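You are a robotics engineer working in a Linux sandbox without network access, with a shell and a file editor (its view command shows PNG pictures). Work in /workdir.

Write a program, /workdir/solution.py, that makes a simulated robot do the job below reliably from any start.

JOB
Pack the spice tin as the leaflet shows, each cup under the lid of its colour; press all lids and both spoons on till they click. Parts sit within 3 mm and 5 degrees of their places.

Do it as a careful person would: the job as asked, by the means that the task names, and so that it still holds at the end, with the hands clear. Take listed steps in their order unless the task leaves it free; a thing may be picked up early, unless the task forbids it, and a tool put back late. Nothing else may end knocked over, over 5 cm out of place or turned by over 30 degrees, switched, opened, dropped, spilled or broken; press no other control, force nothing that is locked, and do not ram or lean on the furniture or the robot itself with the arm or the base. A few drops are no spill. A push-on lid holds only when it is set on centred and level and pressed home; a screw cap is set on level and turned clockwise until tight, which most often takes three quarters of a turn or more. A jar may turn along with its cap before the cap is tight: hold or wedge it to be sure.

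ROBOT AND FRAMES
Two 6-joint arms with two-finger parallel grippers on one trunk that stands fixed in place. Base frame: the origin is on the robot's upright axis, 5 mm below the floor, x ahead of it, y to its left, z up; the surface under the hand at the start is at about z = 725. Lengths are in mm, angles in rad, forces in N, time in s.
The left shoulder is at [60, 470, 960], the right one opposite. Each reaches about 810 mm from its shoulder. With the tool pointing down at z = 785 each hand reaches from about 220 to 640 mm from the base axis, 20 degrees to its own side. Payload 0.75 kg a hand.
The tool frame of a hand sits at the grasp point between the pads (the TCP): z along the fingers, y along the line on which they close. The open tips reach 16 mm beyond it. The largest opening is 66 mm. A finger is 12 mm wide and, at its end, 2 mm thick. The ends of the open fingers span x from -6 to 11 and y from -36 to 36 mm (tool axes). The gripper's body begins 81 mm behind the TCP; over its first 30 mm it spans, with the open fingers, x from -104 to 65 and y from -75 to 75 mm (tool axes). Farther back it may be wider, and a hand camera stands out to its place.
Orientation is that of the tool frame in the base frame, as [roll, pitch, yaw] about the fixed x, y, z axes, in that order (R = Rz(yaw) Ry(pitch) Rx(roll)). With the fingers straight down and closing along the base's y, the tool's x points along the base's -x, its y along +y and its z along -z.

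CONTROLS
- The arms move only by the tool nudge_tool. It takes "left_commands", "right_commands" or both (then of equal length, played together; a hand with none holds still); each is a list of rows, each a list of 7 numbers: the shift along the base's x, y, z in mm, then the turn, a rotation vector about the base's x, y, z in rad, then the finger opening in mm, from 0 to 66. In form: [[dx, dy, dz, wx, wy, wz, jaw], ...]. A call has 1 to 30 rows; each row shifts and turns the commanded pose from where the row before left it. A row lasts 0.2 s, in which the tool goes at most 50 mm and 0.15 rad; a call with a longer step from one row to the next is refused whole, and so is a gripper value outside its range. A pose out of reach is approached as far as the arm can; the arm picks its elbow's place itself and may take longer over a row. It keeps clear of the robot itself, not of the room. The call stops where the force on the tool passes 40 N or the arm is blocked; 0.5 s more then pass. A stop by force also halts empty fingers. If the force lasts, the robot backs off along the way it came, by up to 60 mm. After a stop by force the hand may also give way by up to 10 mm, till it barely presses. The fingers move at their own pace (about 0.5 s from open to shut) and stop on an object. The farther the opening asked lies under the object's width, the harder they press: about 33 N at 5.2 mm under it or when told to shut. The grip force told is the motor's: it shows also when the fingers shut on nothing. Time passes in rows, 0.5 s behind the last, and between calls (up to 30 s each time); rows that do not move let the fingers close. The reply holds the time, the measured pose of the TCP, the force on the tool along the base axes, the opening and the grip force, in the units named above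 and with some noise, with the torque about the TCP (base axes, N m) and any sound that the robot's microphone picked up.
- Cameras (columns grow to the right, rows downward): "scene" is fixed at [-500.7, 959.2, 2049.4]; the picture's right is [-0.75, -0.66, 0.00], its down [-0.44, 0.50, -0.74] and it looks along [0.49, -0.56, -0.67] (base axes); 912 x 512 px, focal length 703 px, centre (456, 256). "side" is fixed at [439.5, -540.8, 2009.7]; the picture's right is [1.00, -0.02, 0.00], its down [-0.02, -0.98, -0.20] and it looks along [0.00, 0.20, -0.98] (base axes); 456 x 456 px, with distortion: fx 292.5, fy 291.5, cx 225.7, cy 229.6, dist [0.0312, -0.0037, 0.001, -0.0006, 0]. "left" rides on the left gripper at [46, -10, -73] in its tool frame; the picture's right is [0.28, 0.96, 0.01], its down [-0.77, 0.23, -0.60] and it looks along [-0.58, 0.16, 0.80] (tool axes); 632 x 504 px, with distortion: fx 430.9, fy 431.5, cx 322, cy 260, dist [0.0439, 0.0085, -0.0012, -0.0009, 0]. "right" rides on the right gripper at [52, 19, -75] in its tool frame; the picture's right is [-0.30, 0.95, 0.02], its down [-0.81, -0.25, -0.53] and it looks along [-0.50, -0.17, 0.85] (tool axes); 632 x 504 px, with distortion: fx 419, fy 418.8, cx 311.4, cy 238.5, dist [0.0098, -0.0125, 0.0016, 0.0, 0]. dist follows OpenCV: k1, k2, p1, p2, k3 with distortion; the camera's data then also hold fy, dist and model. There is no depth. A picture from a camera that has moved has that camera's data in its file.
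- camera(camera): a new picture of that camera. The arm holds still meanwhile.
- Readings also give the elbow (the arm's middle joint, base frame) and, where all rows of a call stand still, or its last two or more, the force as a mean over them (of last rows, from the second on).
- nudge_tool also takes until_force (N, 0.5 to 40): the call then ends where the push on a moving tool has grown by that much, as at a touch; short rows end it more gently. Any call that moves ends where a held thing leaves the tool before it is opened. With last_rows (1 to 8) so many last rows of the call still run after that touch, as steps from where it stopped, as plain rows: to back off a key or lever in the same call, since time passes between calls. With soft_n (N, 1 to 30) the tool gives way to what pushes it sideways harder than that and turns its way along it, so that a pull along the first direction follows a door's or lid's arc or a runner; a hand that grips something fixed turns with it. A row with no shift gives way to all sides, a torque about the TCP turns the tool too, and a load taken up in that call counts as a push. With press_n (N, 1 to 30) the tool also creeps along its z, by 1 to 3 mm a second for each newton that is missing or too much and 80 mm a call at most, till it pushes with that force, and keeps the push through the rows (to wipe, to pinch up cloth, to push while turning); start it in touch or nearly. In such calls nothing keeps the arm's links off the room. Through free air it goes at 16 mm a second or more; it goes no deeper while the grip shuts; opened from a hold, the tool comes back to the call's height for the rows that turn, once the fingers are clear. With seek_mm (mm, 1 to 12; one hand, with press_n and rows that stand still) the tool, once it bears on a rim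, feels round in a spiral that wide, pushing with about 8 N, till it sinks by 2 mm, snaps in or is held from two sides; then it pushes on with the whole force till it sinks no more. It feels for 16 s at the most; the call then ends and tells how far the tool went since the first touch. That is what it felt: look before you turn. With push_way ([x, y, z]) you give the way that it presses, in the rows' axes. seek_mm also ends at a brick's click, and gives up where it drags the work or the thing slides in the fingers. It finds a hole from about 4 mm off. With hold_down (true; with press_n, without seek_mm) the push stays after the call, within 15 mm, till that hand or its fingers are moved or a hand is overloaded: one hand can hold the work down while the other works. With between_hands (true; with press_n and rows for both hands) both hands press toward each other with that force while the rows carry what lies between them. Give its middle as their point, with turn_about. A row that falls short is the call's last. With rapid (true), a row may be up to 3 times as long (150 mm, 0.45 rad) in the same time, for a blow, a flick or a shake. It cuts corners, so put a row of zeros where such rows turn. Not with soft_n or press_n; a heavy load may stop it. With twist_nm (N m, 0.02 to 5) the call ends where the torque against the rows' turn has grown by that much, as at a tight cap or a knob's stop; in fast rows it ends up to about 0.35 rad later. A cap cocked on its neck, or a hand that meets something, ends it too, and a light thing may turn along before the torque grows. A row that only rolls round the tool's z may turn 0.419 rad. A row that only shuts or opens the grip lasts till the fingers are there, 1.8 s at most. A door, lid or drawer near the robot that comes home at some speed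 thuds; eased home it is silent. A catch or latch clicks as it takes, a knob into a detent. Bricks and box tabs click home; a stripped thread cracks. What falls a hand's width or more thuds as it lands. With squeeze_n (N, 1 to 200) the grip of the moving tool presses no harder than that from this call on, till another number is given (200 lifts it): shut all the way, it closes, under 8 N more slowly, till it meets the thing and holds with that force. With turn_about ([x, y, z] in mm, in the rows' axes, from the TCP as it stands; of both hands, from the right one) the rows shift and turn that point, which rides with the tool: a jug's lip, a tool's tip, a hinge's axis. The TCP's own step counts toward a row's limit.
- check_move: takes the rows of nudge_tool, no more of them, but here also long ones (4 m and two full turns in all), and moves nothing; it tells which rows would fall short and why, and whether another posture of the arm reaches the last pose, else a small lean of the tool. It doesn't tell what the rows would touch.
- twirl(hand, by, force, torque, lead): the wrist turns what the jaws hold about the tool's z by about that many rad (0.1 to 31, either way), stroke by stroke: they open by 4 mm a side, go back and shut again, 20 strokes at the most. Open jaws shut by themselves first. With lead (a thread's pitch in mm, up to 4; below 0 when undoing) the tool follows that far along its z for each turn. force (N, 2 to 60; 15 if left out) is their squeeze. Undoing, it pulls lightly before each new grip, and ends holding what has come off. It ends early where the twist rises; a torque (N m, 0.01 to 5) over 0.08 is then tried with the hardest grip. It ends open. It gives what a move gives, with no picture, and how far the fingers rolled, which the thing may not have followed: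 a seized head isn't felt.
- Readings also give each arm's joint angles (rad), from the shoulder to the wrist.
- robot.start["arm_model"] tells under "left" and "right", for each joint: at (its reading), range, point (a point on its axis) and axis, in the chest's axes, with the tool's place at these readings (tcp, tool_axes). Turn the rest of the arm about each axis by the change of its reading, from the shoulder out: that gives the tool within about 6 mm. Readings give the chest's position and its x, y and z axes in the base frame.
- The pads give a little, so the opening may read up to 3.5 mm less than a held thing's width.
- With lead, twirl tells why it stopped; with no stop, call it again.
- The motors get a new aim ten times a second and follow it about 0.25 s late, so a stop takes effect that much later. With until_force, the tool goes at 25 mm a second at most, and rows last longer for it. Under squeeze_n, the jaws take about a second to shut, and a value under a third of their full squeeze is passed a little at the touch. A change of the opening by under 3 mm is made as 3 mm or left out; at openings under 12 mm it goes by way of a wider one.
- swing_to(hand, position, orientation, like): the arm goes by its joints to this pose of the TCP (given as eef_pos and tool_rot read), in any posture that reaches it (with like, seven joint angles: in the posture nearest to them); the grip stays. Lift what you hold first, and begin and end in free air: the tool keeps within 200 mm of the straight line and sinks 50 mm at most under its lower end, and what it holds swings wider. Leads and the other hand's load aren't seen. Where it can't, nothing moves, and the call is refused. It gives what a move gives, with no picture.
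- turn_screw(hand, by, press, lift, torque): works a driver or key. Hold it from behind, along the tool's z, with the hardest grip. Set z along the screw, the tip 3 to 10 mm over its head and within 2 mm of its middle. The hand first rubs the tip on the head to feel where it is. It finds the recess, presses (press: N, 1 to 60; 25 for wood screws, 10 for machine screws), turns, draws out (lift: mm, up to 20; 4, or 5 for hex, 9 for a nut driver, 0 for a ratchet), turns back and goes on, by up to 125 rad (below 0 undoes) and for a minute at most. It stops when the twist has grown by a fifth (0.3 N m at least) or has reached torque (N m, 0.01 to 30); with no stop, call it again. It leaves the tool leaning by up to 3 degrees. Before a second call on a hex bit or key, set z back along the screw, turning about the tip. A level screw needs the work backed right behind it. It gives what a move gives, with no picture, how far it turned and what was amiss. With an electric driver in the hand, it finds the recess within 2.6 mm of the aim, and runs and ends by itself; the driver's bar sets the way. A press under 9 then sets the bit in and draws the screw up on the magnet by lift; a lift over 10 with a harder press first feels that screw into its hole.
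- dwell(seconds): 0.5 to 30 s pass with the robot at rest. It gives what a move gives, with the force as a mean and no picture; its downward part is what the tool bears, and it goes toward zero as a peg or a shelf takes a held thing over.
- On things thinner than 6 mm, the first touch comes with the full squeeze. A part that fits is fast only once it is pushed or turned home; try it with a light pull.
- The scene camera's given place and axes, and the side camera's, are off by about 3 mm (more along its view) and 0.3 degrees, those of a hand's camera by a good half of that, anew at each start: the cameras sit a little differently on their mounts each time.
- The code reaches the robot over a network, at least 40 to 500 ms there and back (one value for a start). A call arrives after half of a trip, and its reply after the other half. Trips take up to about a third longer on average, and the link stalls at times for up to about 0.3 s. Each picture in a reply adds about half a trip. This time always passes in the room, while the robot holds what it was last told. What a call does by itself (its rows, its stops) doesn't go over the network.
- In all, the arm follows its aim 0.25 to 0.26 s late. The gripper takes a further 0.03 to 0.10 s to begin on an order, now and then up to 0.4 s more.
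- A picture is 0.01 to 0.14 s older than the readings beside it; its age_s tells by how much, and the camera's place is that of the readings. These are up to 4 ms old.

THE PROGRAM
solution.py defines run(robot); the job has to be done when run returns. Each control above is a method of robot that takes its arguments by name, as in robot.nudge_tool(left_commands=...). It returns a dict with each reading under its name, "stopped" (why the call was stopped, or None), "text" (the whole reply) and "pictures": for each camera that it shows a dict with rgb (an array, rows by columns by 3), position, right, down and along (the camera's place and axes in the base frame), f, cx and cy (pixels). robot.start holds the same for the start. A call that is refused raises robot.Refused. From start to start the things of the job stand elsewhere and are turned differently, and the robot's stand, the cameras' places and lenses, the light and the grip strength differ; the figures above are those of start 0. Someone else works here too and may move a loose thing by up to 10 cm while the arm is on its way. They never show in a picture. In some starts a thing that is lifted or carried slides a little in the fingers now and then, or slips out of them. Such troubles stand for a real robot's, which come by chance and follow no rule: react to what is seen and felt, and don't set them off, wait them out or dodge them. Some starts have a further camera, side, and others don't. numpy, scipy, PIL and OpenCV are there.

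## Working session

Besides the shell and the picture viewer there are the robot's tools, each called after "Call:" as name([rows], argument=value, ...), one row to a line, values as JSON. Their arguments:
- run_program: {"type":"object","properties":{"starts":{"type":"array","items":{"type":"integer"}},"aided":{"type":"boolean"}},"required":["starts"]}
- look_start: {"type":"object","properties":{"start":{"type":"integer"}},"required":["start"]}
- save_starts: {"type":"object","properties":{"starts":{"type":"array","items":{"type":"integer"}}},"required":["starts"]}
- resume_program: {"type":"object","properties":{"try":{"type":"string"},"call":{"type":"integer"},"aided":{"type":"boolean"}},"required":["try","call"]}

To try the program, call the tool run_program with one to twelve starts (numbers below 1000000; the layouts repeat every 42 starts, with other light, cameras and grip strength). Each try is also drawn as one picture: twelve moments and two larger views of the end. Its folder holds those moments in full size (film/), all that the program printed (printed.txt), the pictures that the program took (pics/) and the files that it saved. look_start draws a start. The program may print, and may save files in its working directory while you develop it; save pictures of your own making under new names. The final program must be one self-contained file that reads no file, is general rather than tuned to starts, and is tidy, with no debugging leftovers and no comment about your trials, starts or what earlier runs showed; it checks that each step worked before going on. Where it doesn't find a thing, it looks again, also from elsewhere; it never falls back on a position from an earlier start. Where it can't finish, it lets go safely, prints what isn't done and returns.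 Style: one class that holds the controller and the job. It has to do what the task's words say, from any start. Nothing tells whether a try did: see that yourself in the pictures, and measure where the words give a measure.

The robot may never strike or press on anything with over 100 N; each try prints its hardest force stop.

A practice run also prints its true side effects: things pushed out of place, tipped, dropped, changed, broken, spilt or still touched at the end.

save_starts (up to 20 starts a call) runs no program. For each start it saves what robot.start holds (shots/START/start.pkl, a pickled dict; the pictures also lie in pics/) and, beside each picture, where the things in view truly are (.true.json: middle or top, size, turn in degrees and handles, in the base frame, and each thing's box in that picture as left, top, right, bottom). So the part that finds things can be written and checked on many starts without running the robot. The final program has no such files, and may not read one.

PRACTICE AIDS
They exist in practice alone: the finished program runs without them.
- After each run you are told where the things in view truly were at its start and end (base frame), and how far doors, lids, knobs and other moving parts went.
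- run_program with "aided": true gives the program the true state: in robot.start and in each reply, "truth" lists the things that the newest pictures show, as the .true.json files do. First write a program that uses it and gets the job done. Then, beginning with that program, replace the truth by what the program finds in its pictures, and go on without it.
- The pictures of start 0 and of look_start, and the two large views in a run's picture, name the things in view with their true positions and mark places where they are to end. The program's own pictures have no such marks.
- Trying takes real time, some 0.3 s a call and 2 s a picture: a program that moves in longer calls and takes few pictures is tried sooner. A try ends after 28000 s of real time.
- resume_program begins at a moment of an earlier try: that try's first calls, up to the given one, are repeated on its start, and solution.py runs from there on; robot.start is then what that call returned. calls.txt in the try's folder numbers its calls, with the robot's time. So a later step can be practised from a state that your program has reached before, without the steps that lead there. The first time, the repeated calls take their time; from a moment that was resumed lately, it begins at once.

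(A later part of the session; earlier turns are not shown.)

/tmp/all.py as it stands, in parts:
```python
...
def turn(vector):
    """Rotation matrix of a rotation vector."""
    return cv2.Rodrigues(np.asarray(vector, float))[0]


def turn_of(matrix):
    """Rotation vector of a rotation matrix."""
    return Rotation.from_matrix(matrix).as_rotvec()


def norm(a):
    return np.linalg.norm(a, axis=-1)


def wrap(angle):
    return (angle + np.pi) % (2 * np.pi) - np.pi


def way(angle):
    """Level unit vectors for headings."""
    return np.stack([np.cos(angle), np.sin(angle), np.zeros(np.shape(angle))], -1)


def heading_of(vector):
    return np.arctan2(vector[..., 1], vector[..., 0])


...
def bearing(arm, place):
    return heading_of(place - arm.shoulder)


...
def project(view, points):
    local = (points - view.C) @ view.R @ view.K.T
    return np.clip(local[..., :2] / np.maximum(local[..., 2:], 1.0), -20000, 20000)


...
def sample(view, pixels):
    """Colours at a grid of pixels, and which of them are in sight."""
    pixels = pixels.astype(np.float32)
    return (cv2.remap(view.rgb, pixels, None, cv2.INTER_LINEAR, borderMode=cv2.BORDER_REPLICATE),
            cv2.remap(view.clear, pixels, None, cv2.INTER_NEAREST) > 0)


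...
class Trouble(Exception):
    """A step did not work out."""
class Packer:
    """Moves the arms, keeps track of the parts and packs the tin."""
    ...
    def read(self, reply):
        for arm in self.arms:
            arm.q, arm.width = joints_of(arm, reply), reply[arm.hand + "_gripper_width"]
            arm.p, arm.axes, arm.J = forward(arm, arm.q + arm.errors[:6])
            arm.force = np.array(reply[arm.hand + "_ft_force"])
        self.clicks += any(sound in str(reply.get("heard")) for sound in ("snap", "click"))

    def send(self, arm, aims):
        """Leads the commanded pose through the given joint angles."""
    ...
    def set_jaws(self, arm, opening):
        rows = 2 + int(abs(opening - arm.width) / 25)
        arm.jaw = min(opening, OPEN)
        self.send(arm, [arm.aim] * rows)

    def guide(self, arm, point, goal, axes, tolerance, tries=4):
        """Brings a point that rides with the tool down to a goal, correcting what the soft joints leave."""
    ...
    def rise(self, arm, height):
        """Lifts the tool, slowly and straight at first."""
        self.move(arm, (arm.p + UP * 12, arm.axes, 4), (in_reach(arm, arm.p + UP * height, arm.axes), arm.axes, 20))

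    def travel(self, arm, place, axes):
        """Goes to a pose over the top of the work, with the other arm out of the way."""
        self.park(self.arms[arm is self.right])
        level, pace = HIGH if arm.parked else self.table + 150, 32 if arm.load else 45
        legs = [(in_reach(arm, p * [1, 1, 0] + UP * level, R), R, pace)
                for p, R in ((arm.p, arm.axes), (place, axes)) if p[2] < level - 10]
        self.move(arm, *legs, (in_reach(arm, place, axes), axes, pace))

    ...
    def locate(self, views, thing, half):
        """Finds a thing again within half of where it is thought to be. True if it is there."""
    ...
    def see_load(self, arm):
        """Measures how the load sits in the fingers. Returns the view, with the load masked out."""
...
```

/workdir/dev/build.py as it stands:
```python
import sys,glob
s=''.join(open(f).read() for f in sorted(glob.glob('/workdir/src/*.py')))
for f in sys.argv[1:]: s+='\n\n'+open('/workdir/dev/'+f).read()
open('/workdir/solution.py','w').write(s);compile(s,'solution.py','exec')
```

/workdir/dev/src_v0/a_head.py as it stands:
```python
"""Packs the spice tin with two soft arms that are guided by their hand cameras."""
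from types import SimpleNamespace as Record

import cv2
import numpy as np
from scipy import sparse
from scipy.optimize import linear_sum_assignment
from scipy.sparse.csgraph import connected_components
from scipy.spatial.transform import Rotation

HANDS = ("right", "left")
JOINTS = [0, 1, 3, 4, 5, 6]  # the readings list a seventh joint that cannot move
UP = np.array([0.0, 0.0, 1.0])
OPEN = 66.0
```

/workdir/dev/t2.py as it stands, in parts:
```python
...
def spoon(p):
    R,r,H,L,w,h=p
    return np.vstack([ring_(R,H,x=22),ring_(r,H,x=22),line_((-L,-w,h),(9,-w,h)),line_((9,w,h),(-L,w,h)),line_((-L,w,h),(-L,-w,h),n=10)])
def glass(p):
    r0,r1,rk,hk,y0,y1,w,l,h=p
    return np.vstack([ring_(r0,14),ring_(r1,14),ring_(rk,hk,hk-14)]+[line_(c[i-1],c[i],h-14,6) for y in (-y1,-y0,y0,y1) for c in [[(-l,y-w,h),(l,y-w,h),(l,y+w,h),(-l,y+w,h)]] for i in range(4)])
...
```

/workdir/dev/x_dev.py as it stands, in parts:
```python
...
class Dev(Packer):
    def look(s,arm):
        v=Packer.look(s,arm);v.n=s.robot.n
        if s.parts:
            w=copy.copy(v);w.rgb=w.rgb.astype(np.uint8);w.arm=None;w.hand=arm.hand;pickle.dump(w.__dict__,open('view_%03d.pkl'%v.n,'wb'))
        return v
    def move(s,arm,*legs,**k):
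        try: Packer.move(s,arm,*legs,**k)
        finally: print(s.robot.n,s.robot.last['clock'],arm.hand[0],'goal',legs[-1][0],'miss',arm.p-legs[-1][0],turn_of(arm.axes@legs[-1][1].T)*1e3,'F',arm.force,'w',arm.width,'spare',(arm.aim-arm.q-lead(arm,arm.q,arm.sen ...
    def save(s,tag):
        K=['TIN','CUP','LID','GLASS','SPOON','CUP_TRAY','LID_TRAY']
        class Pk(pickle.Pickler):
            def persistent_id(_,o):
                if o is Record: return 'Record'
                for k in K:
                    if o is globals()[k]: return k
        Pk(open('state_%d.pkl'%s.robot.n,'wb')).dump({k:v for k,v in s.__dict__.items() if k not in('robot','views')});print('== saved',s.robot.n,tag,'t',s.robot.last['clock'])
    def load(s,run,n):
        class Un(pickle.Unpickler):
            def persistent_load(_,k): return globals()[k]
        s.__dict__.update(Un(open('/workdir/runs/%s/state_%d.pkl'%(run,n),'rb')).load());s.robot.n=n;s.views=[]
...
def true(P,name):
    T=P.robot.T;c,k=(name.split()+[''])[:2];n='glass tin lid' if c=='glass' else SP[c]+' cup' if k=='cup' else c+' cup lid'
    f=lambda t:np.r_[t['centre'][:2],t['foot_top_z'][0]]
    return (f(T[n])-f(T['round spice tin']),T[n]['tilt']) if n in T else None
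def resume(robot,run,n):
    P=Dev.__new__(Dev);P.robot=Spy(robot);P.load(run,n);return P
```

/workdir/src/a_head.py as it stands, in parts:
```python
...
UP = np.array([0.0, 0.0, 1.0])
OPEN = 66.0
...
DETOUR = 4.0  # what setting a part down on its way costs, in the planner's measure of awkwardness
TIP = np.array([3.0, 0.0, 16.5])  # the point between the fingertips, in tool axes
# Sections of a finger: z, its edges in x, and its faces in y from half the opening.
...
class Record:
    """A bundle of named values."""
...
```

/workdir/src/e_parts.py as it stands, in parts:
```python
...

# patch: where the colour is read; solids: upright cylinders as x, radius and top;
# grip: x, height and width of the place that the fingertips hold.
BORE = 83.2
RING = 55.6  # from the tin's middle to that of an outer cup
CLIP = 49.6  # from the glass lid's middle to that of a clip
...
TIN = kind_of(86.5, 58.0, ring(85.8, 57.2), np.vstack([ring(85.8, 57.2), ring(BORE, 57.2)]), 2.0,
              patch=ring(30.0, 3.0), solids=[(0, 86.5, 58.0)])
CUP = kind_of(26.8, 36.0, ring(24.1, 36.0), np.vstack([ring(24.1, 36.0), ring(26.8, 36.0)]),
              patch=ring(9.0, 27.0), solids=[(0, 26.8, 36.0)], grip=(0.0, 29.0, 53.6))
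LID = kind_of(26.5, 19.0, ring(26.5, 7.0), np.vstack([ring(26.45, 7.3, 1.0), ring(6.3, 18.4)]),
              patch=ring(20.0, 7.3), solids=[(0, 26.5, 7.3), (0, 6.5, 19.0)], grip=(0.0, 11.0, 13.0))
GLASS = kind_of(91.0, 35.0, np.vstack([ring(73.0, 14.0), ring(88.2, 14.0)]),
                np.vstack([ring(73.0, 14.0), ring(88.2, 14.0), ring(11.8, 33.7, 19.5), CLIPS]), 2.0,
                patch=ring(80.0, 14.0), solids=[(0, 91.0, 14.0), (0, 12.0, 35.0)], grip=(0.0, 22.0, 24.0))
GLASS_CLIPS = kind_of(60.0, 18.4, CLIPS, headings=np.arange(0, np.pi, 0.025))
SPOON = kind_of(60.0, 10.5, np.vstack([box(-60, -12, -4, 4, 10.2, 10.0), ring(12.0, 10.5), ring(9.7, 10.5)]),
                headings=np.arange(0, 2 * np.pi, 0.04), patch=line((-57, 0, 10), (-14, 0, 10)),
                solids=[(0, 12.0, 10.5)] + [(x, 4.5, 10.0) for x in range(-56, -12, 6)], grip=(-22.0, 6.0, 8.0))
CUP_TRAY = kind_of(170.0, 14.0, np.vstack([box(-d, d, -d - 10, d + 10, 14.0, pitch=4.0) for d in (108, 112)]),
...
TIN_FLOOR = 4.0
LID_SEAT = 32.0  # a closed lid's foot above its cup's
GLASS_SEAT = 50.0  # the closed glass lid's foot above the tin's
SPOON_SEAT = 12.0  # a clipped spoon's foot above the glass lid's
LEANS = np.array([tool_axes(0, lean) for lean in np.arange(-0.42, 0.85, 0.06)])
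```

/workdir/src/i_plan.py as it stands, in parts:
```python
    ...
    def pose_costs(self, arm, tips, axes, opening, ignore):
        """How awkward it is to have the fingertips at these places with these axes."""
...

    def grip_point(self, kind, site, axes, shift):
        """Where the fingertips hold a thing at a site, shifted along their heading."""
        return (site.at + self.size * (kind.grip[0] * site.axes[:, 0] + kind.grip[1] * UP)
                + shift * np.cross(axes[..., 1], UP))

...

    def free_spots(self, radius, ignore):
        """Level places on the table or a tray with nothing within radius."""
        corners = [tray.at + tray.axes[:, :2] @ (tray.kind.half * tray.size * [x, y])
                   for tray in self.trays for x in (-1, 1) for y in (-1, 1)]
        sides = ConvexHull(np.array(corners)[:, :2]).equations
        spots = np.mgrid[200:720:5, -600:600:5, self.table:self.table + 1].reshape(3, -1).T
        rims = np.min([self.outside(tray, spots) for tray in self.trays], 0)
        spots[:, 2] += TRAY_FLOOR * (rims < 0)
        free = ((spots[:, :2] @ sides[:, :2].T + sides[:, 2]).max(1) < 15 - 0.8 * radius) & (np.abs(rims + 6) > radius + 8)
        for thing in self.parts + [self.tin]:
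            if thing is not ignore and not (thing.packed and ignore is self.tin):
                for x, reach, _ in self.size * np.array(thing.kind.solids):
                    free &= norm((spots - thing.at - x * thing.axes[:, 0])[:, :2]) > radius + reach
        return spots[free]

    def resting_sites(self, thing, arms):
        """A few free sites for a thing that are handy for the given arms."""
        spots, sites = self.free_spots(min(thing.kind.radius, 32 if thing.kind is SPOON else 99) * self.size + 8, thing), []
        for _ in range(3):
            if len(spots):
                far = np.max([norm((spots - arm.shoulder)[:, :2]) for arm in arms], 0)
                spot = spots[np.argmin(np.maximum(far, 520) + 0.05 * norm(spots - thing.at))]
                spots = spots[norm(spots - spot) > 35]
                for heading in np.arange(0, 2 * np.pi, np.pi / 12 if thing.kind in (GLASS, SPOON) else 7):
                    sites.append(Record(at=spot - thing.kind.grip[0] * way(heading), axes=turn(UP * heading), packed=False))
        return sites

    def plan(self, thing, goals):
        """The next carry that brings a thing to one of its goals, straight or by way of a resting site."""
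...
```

View /workdir/v/a.png

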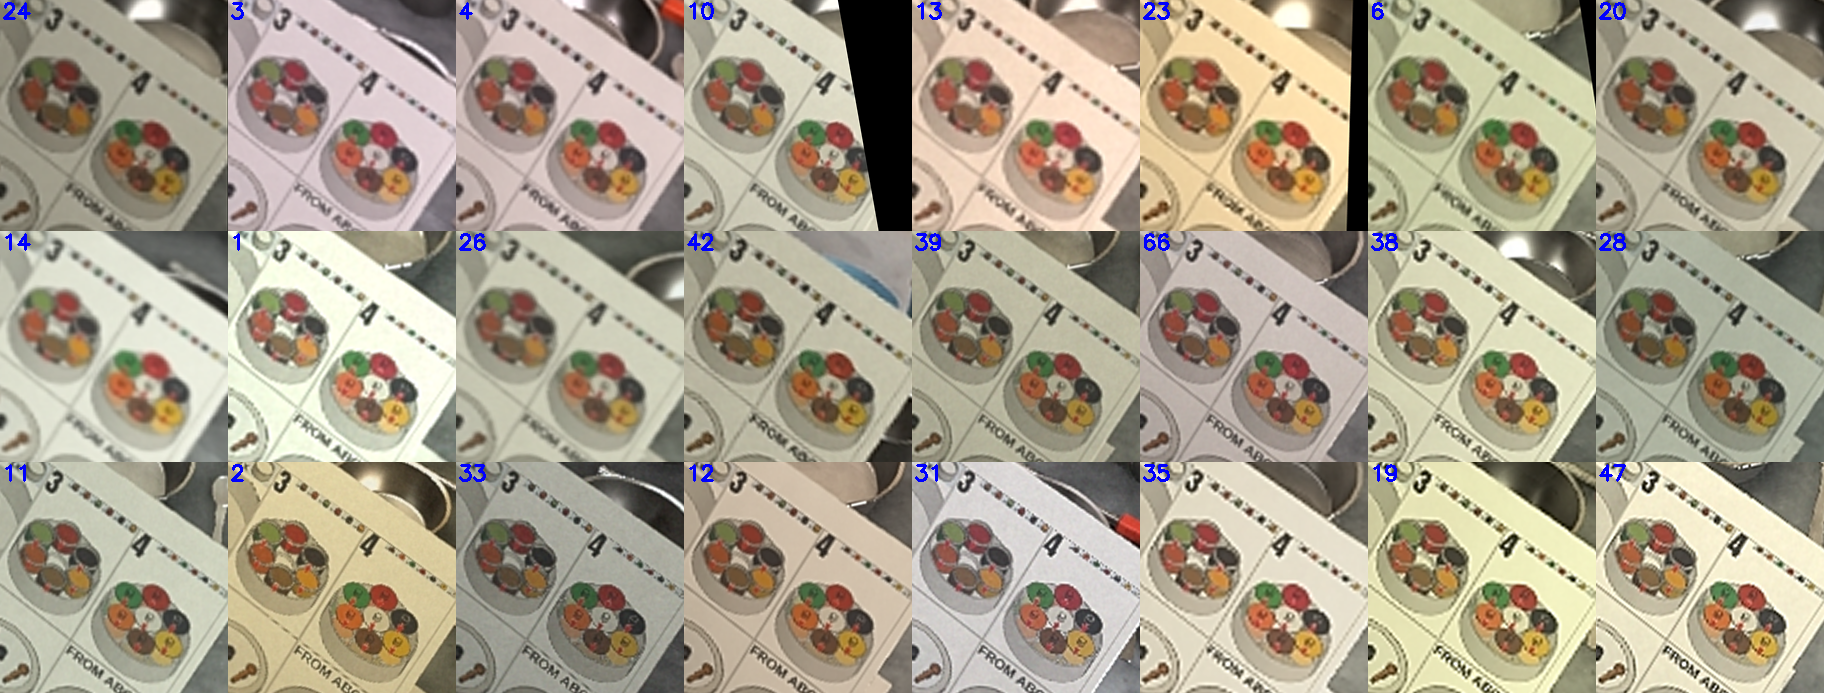

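```bash
cd /workdir && python - <<'E'
import re
s=open('src/e_parts.py').read()
s=s.replace('''# patch: where the colour is read; solids: upright cylinders as x, radius and top;
# grip: x, height and width of the place that the fingertips hold.
''','''def grip_of(x, height, ahead, width, room):
    """Where the fingertips hold, how far they go ahead as they lean, their opening there and what frees them."""
    return Record(x=x, height=height, ahead=ahead, width=width, room=room)


# patch: where the colour is read; solids: upright cylinders as x, radius and top;
# entry: how far a part sinks into its place. Packed cups leave no room for fingers, so they are held inside the rim.
''')
s=s.replace("grip=(0.0, 29.0, 53.6))","entry=36.0, grip=grip_of(0, 31, 14, 39, -13))")
s=s.replace("(0, 6.5, 19.0)], grip=(0.0, 11.0, 13.0))","(0, 6.5, 19.0)],\n              entry=4.0, grip=grip_of(0, 11, 4, 13, 14))")
s=s.replace("(0, 12.0, 35.0)], grip=(0.0, 22.0, 24.0))","(0, 12.0, 35.0)],\n                entry=8.0, grip=grip_of(0, 21, 6, 24, 14))")
s=s.replace("6)], grip=(-22.0, 6.0, 8.0))","6)],\n                entry=6.0, grip=grip_of(-22, 6, 2, 8, 12))")
s=s.replace("RING = 55.6","RING = 55.3").replace("LID_SEAT = 32.0","LID_SEAT = 31.3")
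open('src/e_parts.py','w').write(s)

s=open('src/i_plan.py').read()
i=s.index('    def grip_point');j=s.index('    def free_spots')
s=s[:i]+'''    def grip_point(self, kind, site, axes):
        """Where the fingertips hold a thing at a site."""
        grip = kind.grip
        return site.at + self.size * (grip.x * site.axes[:, 0] + grip.height * UP + grip.ahead * axes[..., 2] * [1, 1, 0])

    def grip_costs(self, arm, thing, site):
        """The grips on a thing at a site, by heading and lean: their axes and costs."""
        turns = np.arange(0, 2 * np.pi, np.pi if thing.kind is SPOON else np.pi / 12)
        axes = np.array([turn(UP * (heading_of(site.axes[:, 0]) + angle)) for angle in turns])[:, None] @ LEANS
        opening = thing.kind.grip.width * self.size + max(thing.kind.grip.room, 0)
        return axes, self.pose_costs(arm, self.grip_point(thing.kind, site, axes), axes, opening, thing)

    @staticmethod
    def best_carry(arm, thing, site, taking, leaving):
        """The cheapest way to take a thing by one of some grips and to leave it at a site by the same."""
        total = taking[1][:, None] + leaving[1]
        if thing.kind in (GLASS, SPOON):
            total[~np.eye(len(total), dtype=bool)] = np.inf
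        take, leave, lean = np.unravel_index(total.argmin(), total.shape)
        return Record(cost=total.min(), arm=arm, site=site, take=taking[0][take, lean], leave=leaving[0][leave, lean])

'''+s[j:]
s=s.replace("thing.kind.grip[0] * way","thing.kind.grip.x * way")
open('src/i_plan.py','w').write(s)

s=open('src/a_head.py').read()
s=s.replace("TIP = np","STIFFNESS = 1000.0 * np.array([200, 265, 400, 150, 100, 100])  # of the joints, in N mm a radian\nTIP = np")
open('src/a_head.py','w').write(s)
E
cat > src/j_skills.py <<'E'

    # ------------------------------------------------------------ the places in the tin

    def slot(self, index):
        """Where the foot of a cup belongs."""
        outward = way(self.heading + (index - 1) * np.pi / 3) * (index > 0)
        return self.tin.at + self.size * (UP * TIN_FLOOR + RING * outward)

    def gap_for(self, cup):
        """The spot near a cup's slot where it best passes its neighbours and the wall."""
        slot = self.slot(self.cups.index(cup))
        spots = slot + np.mgrid[-4:4.1:0.2, -4:4.1:0.2, 0:1].reshape(3, -1).T
        room = [(BORE - CUP.radius) * self.size - norm((spots - self.tin.at)[:, :2])]
        room += [norm((spots - other.at)[:, :2]) - 2 * CUP.radius * self.size for other in self.cups if other.packed]
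        return spots[np.argmin((np.maximum(1.5 - np.array(room), 0) ** 2).sum(0) + 0.3 * norm(spots - slot) ** 2)]

    def clips(self):
        """The sites of the two spoons on the glass lid."""
        axes = self.glass.axes @ turn(UP * np.pi * (self.glass.axes[:, 1] @ way(self.heading) > 0))
        return [Record(at=self.glass.at + self.size * axes @ [-SPOON.grip.x, y, SPOON_SEAT], axes=axes, packed=True)
                for y in (-CLIP, CLIP)]

    def base_of(self, thing):
        """What a part is set on."""
        return self.cups[self.lids.index(thing)] if thing.kind is LID else self.glass if thing.kind is SPOON else self.tin

    def goals(self, thing):
        """The sites at which a part counts as packed."""
        if thing.kind is SPOON:
            return [clip for clip in self.clips() if all(norm(clip.at - spoon.at) > 20 or not spoon.packed for spoon in self.spoons)]
        if thing.kind is GLASS:
            return [Record(at=self.tin.at + UP * GLASS_SEAT * self.size, axes=turn(UP * (self.heading + angle)), packed=True)
                    for angle in (-np.pi / 2, np.pi / 2)]
        at = self.gap_for(thing) if thing.kind is CUP else self.base_of(thing).at + UP * LID_SEAT * self.size
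        return [Record(at=at, axes=np.eye(3), packed=True)]

    def tops(self):
        """What shows of each packed cup: its lid, or else the cup."""
        return [lid if lid.packed else cup for cup, lid in zip(self.cups, self.lids) if cup.packed]

    def see_tin(self, views):
        """Sets the tin and what is packed where close views show them. Returns the things that were found."""
        before = {thing: thing.at for thing in self.parts + [self.tin] if thing.packed}
        shown = [self.glass] if self.glass.packed else [self.tin] + self.tops()
        found = [thing for thing in shown if self.locate(views, thing, 12)]
        if not found:
            return found
        shift = np.median([thing.at - before[thing] for thing in found], 0)
        for thing in before.keys() - found:
            thing.at = thing.at + shift
        for cup, lid in zip(self.cups, self.lids):
            if lid.packed:
                cup.at = lid.at - UP * LID_SEAT * self.size
        turns = [wrap(heading_of(cup.at - self.tin.at) - heading_of(self.slot(i) - self.tin.at))
                 for i, cup in enumerate(self.cups) if i and cup.packed]
        self.heading += np.mean(turns or 0)
        return found

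    # ------------------------------------------------------------ handling the parts

    def inspect(self, arm, thing, axes):
        """A view of a thing from a short way back along the fingers."""
        arm.jaw = OPEN
        self.travel(arm, self.grip_point(thing.kind, thing, axes) - axes @ [-5, 0, 60 + thing.kind.radius], axes)
        return self.look(arm)

    def grasp(self, arm, thing, axes):
        kind, expected = thing.kind, thing.axes
        views = [self.inspect(arm, thing, axes)]
        if not (thing in self.see_tin(views) if thing.packed else self.locate(views, thing, 12)):
            raise Trouble(f"the {thing.name} is not where it was")
        if kind in (GLASS, SPOON):
            change = heading_of((thing.axes @ expected.T)[:, 0])
            if abs(change) > 0.15:
                raise Trouble(f"the {thing.name} has turned")
            axes = turn(UP * change) @ axes
        tips, width = self.grip_point(kind, thing, axes), kind.grip.width * self.size
        above = tips + UP * ((kind.height - kind.grip.height) * self.size + 5)
        arm.jaw = width + kind.grip.room
        self.move(arm, (above + UP * 25 - axes @ TIP, axes, 20), (above + UP * 8 - axes @ TIP, axes, 8))
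        self.guide(arm, TIP, above, axes, 1.5)
        if self.guide(arm, TIP, tips, axes, 1.0)[2] > 2:
            raise Trouble(f"the fingers did not get down to the {thing.name}")
        self.set_jaws(arm, max(width - 9 * np.sign(kind.grip.room), 0))
        if abs(arm.width - width) > 6:
            raise Trouble(f"the fingers missed the {thing.name}")
        arm.load, thing.packed = thing, False
        arm.hold_axes = axes.T @ thing.axes
        arm.hold = arm.axes.T @ (thing.at - arm.p) * [1, 0, 1]

    def hold_pose(self, arm, site, axes):
        """The tool's axes, near the given ones, at which its load stands as at the site."""
        level = site.axes @ arm.hold_axes.T
        if arm.load.kind in (CUP, LID):
            level = turn(UP * (heading_of(axes[:, 1]) - heading_of(level[:, 1]))) @ level
        return level

    def vantage(self, arm, view, thing, place, axes):
        """The tool place near the given one from which a thing shows best past the load in the view."""
        places = place + np.mgrid[-70:71:10, -70:71:10, 0:1].reshape(3, -1).T
        edge = thing.at + thing.size * thing.kind.outline[:, :3] @ thing.axes.T
        seen = sample(view, project(view, (edge - places[:, None]) @ axes @ view.axes.T + view.p))[1].mean(1)
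        costs = self.pose_costs(arm, places + axes @ TIP, np.tile(axes, (len(places), 1, 1)), arm.width, arm.load)
        return places[np.argmax(np.minimum(seen, 0.85) - 0.002 * norm(places - place) - np.minimum(costs, 50) / 20)]

    def bring(self, carry):
        """Carries the load over its site. Returns the site as a close look shows it, and the tool's axes for it."""
        arm, site, thing = carry.arm, carry.site, carry.arm.load
        self.rise(arm, 55)
        view, base = self.see_load(arm), self.base_of(thing)
        height = max(self.tin.at[2] + TIN.height * self.size + (50 if thing.kind is SPOON else 22), site.at[2] + 45)
        place = np.r_[site.at[:2], height] - carry.leave @ arm.hold
        self.travel(arm, self.vantage(arm, view, base, place, carry.leave) if site.packed else place, carry.leave)
        view = self.see_load(arm)
        if site.packed:
            if base not in self.see_tin([view]):
                raise Trouble(f"the {base.name} is not where it was")
            site = min(self.goals(thing), key=lambda goal: norm(goal.at - site.at) + np.abs(goal.axes - site.axes).sum())
        axes = self.hold_pose(arm, site, carry.leave)
        inward = (self.tin.at - site.at) * [0.06, 0.06, 0] * site.packed
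        self.move(arm, (np.r_[site.at[:2], height - 8] + inward - axes @ arm.hold, axes, 15))
        self.guide(arm, arm.hold, site.at + inward / 2 + UP * (thing.kind.entry * self.size + 14), axes, 2.0)
        return site, axes

    def lower(self, arm, site, axes):
        """Lines the load up just over its site and lets it down."""
        entry = arm.load.kind.entry * self.size * site.packed
        self.guide(arm, arm.hold, site.at + UP * (entry + 5), axes, 0.6 if site.packed else 3, 7)
        if entry > 15:
            if self.guide(arm, arm.hold, site.at + UP * (entry - 7), axes, 3, 1)[2] > 4.5:
                raise Trouble(f"the {arm.load.name} caught on its neighbours")
            self.guide(arm, arm.hold, site.at + UP * 7, axes, 1.5)
        self.guide(arm, arm.hold, site.at + UP, axes, 3, 1)

    def press(self, arm, goal, clicks):
        """Bears down harder and harder on the load, keeping it over the goal, till it has clicked."""
        slack = arm.aim - arm.q
        for _ in range(16):
            if self.clicks > clicks or arm.force[2] > 30:
                break
            lever, J = arm.axes @ arm.hold, arm.J.copy()
            J[:3] += np.cross(J[3:].T, lever).T
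            aside = np.linalg.solve(J, np.r_[0.7 * (goal - arm.p - lever)[:2], 0, 0, 0, 0])
            self.send(arm, [arm.aim + aside - 3 * J[2] / STIFFNESS] * 2)
        self.send(arm, [arm.q + slack] * 2)
        if self.clicks == clicks:
            raise Trouble(f"the {arm.load.name} did not click")

    def settle(self, arm, goal):
        """Takes the weight of the load and eases it to the goal."""
        axes = arm.axes
        goal = np.r_[goal[:2], (arm.p + axes @ arm.hold)[2] + 1]
        self.move(arm, (arm.p + UP * 3, axes, 2))
        self.guide(arm, arm.hold, goal, axes, 0.6, 6)

    def release(self, arm, site):
        thing, arm.load = arm.load, None
        thing.at, thing.axes, thing.packed = np.r_[(arm.p + arm.axes @ arm.hold)[:2], site.at[2]], site.axes, site.packed
        self.set_jaws(arm, thing.kind.grip.width * self.size + thing.kind.grip.room)
        self.rise(arm, 40)

    def put(self, carry):
        arm, thing = carry.arm, carry.arm.load
        site, axes = self.bring(carry)
        clicks = self.clicks
        self.lower(arm, site, axes)
        if thing.kind is CUP or not site.packed:
            self.guide(arm, arm.hold, self.slot(self.cups.index(thing)) if site.packed else site.at, axes, 0.6 if site.packed else 3, 6)
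        else:
            self.press(arm, site.at, clicks)
            if thing.kind is LID:
                self.settle(arm, self.slot(self.lids.index(thing)))
        self.release(arm, site)
E
cat > dev/x_job.py <<'E'
def report(P):
    T=P.robot.T;c=np.array([true(P,t.name)[0][:2] for t in P.cups]);k=[i for i,t in enumerate(P.cups) if t.packed and i]
    if not k: return
    h=np.angle(np.mean([np.exp(1j*(heading_of(c[i])-(i-1)*np.pi/3)) for i in k]))
    print('   true err',np.array([norm(c[i]-(i>0)*55.6*P.size*way(h+(i-1)*np.pi/3)[:2]) for i in [0]+k]),'believed',np.array([norm((P.cups[i].at-P.slot(i))[:2]) for i in [0]+k]),'tin',T['round spice tin']['centre'][:2])
def one(P,t):
    while not t.packed:
        carry=P.plan(t,P.goals(t));a=carry.arm;print(t.name,round(carry.cost,1),a.hand,carry.take[:,2],carry.leave[:,2],'' if carry.site.packed else carry.site.at)
        P.grasp(a,t,carry.take);P.put(carry);report(P);P.save(t.name)
def run(robot):
    P=resume(robot,'016_start35',66);P.heading=bearing(P.left,P.tin.at)+np.pi/2
    for t in P.cups+P.lids: one(P,t)
E
cat >> dev/x_dev.py <<'E'
def _wrap(name,after):
    def f(s,*a,**k):
        arm=a[0] if hasattr(a[0],'hand') else None;pre=(getattr(arm,'hold',0),getattr(arm,'hold_axes',np.eye(3)),s.robot.n)
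        r=getattr(Packer,name)(s,*a,**k);after(s,a,r,pre);return r
    setattr(Dev,name,f)
def _t(s,*a): print('   ',s.robot.n,*a,file=s.robot.f,flush=True)
_wrap('see_load',lambda s,a,r,pre:_t(s,'HOLD',a[0].load.name,'w',a[0].width,a[0].hold-pre[0],turn_of(a[0].hold_axes@pre[1].T)*1e3))
_wrap('guide',lambda s,a,r,pre:_t(s,'GUIDE',r,'tol',a[4],'calls',s.robot.n-pre[2]))
_wrap('see_tin',lambda s,a,r,pre:_t(s,'SEE',s.tin.at,'head %.1f'%np.degrees(s.heading),[t.name for t in r],np.array([norm((c.at-s.slot(i))[:2]) for i,c in enumerate(s.cups) if c.packed])))
def _send(s,arm,aims):
    try: Packer.send(s,arm,aims)
    finally:
        if getattr(s,'goal',None) is not None: _t(s,'PRESS',arm.p+arm.axes@arm.hold-s.goal,'F',turn(-UP*bearing(arm,arm.p))@arm.force,arm.width,s.robot.last.get('heard'))
def _press(s,arm,goal,*a):
    s.goal=goal;_t(s,'PRESS0',arm.p+arm.axes@arm.hold-s.goal,'F',turn(-UP*bearing(arm,arm.p))@arm.force)
    try: return Packer.press(s,arm,goal,*a)
    finally: s.goal=None
Dev.send=_send;Dev.press=_press
E
python dev/build.py x_dev.py x_job.py
```

```text
(no output)
```

Call:
resume_program(try="016_start35", call=66, aided=true)

```text
start 35: the program crashed; ended at 151 s after 0 calls; force stops 0; side effects: none; picture: runs/024_start35/film.png
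truly, at the start (base frame, mm): round spice tin middle [346.0, -61.0, 754.0], turned 167.0 degrees; salt cup middle [428.0, -335.0, 748.0], turned 54.0 degrees; turmeric cup middle [303.0, -365.0, 748.0], turned 18.0 degrees; mustard cup middle [374.0, -386.0, 748.0], turned 109.0 degrees; chilli cup middle [429.0, -222.0, 748.0], turned 92.0 degrees; cardamom cup middle [366.0, -318.0, 748.0], turned 86.0 degrees; masala cup middle [360.0, -224.0, 748.0], turned 10.0 degrees; cumin cup middle [293.0, -292.0, 748.0], turned 163.0 degrees; white cup lid middle [315.0, 426.0, 739.0], turned -94.0 degrees; yellow cup lid middle [417.0, 298.0, 739.0], turned 69.0 degrees; black cup lid middle [387.0, 419.0, 739.0], turned 107.0 degrees; red cup lid middle [299.0, 361.0, 739.0], turned 74.0 degrees; green cup lid middle [429.0, 362.0, 739.0], turned 80.0 degrees; orange cup lid middle [359.0, 348.0, 739.0], turned -54.0 degrees; brown cup lid middle [339.0, 288.0, 739.0], turned 155.0 degrees; glass tin lid middle [388.0, 162.0, 747.0], turned -13.0 degrees
truly, at the end (base frame, mm): round spice tin middle [346.0, -61.0, 754.0], turned 167.0 degrees; salt cup middle [428.0, -335.0, 748.0], turned 54.0 degrees; turmeric cup middle [303.0, -365.0, 748.0], turned 18.0 degrees; mustard cup middle [374.0, -386.0, 748.0], turned 109.0 degrees; chilli cup middle [429.0, -222.0, 748.0], turned 92.0 degrees; cardamom cup middle [366.0, -318.0, 748.0], turned 86.0 degrees; masala cup middle [360.0, -224.0, 748.0], turned 10.0 degrees; cumin cup middle [293.0, -292.0, 748.0], turned 163.0 degrees; white cup lid middle [315.0, 426.0, 739.0], turned -94.0 degrees; yellow cup lid middle [417.0, 298.0, 739.0], turned 69.0 degrees; black cup lid middle [387.0, 419.0, 739.0], turned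 107.0 degrees; red cup lid middle [299.0, 361.0, 739.0], turned 74.0 degrees; green cup lid middle [429.0, 362.0, 739.0], turned 80.0 degrees; orange cup lid middle [359.0, 348.0, 739.0], turned -54.0 degrees; brown cup lid middle [339.0, 288.0, 739.0], turned 155.0 degrees; glass tin lid middle [388.0, 162.0, 747.0], turned -13.0 degrees
Traceback (most recent call last):
  File "solution.py", line 1160, in run
    for t in P.cups+P.lids: one(P,t)
                            ~~~^^^^^
  File "solution.py", line 1156, in one
    carry=P.plan(t,P.goals(t));a=carry.arm;print(t.name,round(carry.cost,1),a.hand,carry.take[:,2],carry.leave[:,2],'' if carry.site.packed else carry.site.at)
  File "solution.py", line 892, in plan
    least = taking[first.hand][2].min() + min(grips[2].min() for grips in leaving[second.hand]) + DETOUR
            ~~~~~~~~~~~~~~~~~~^^^
IndexError: tuple index out of range
```

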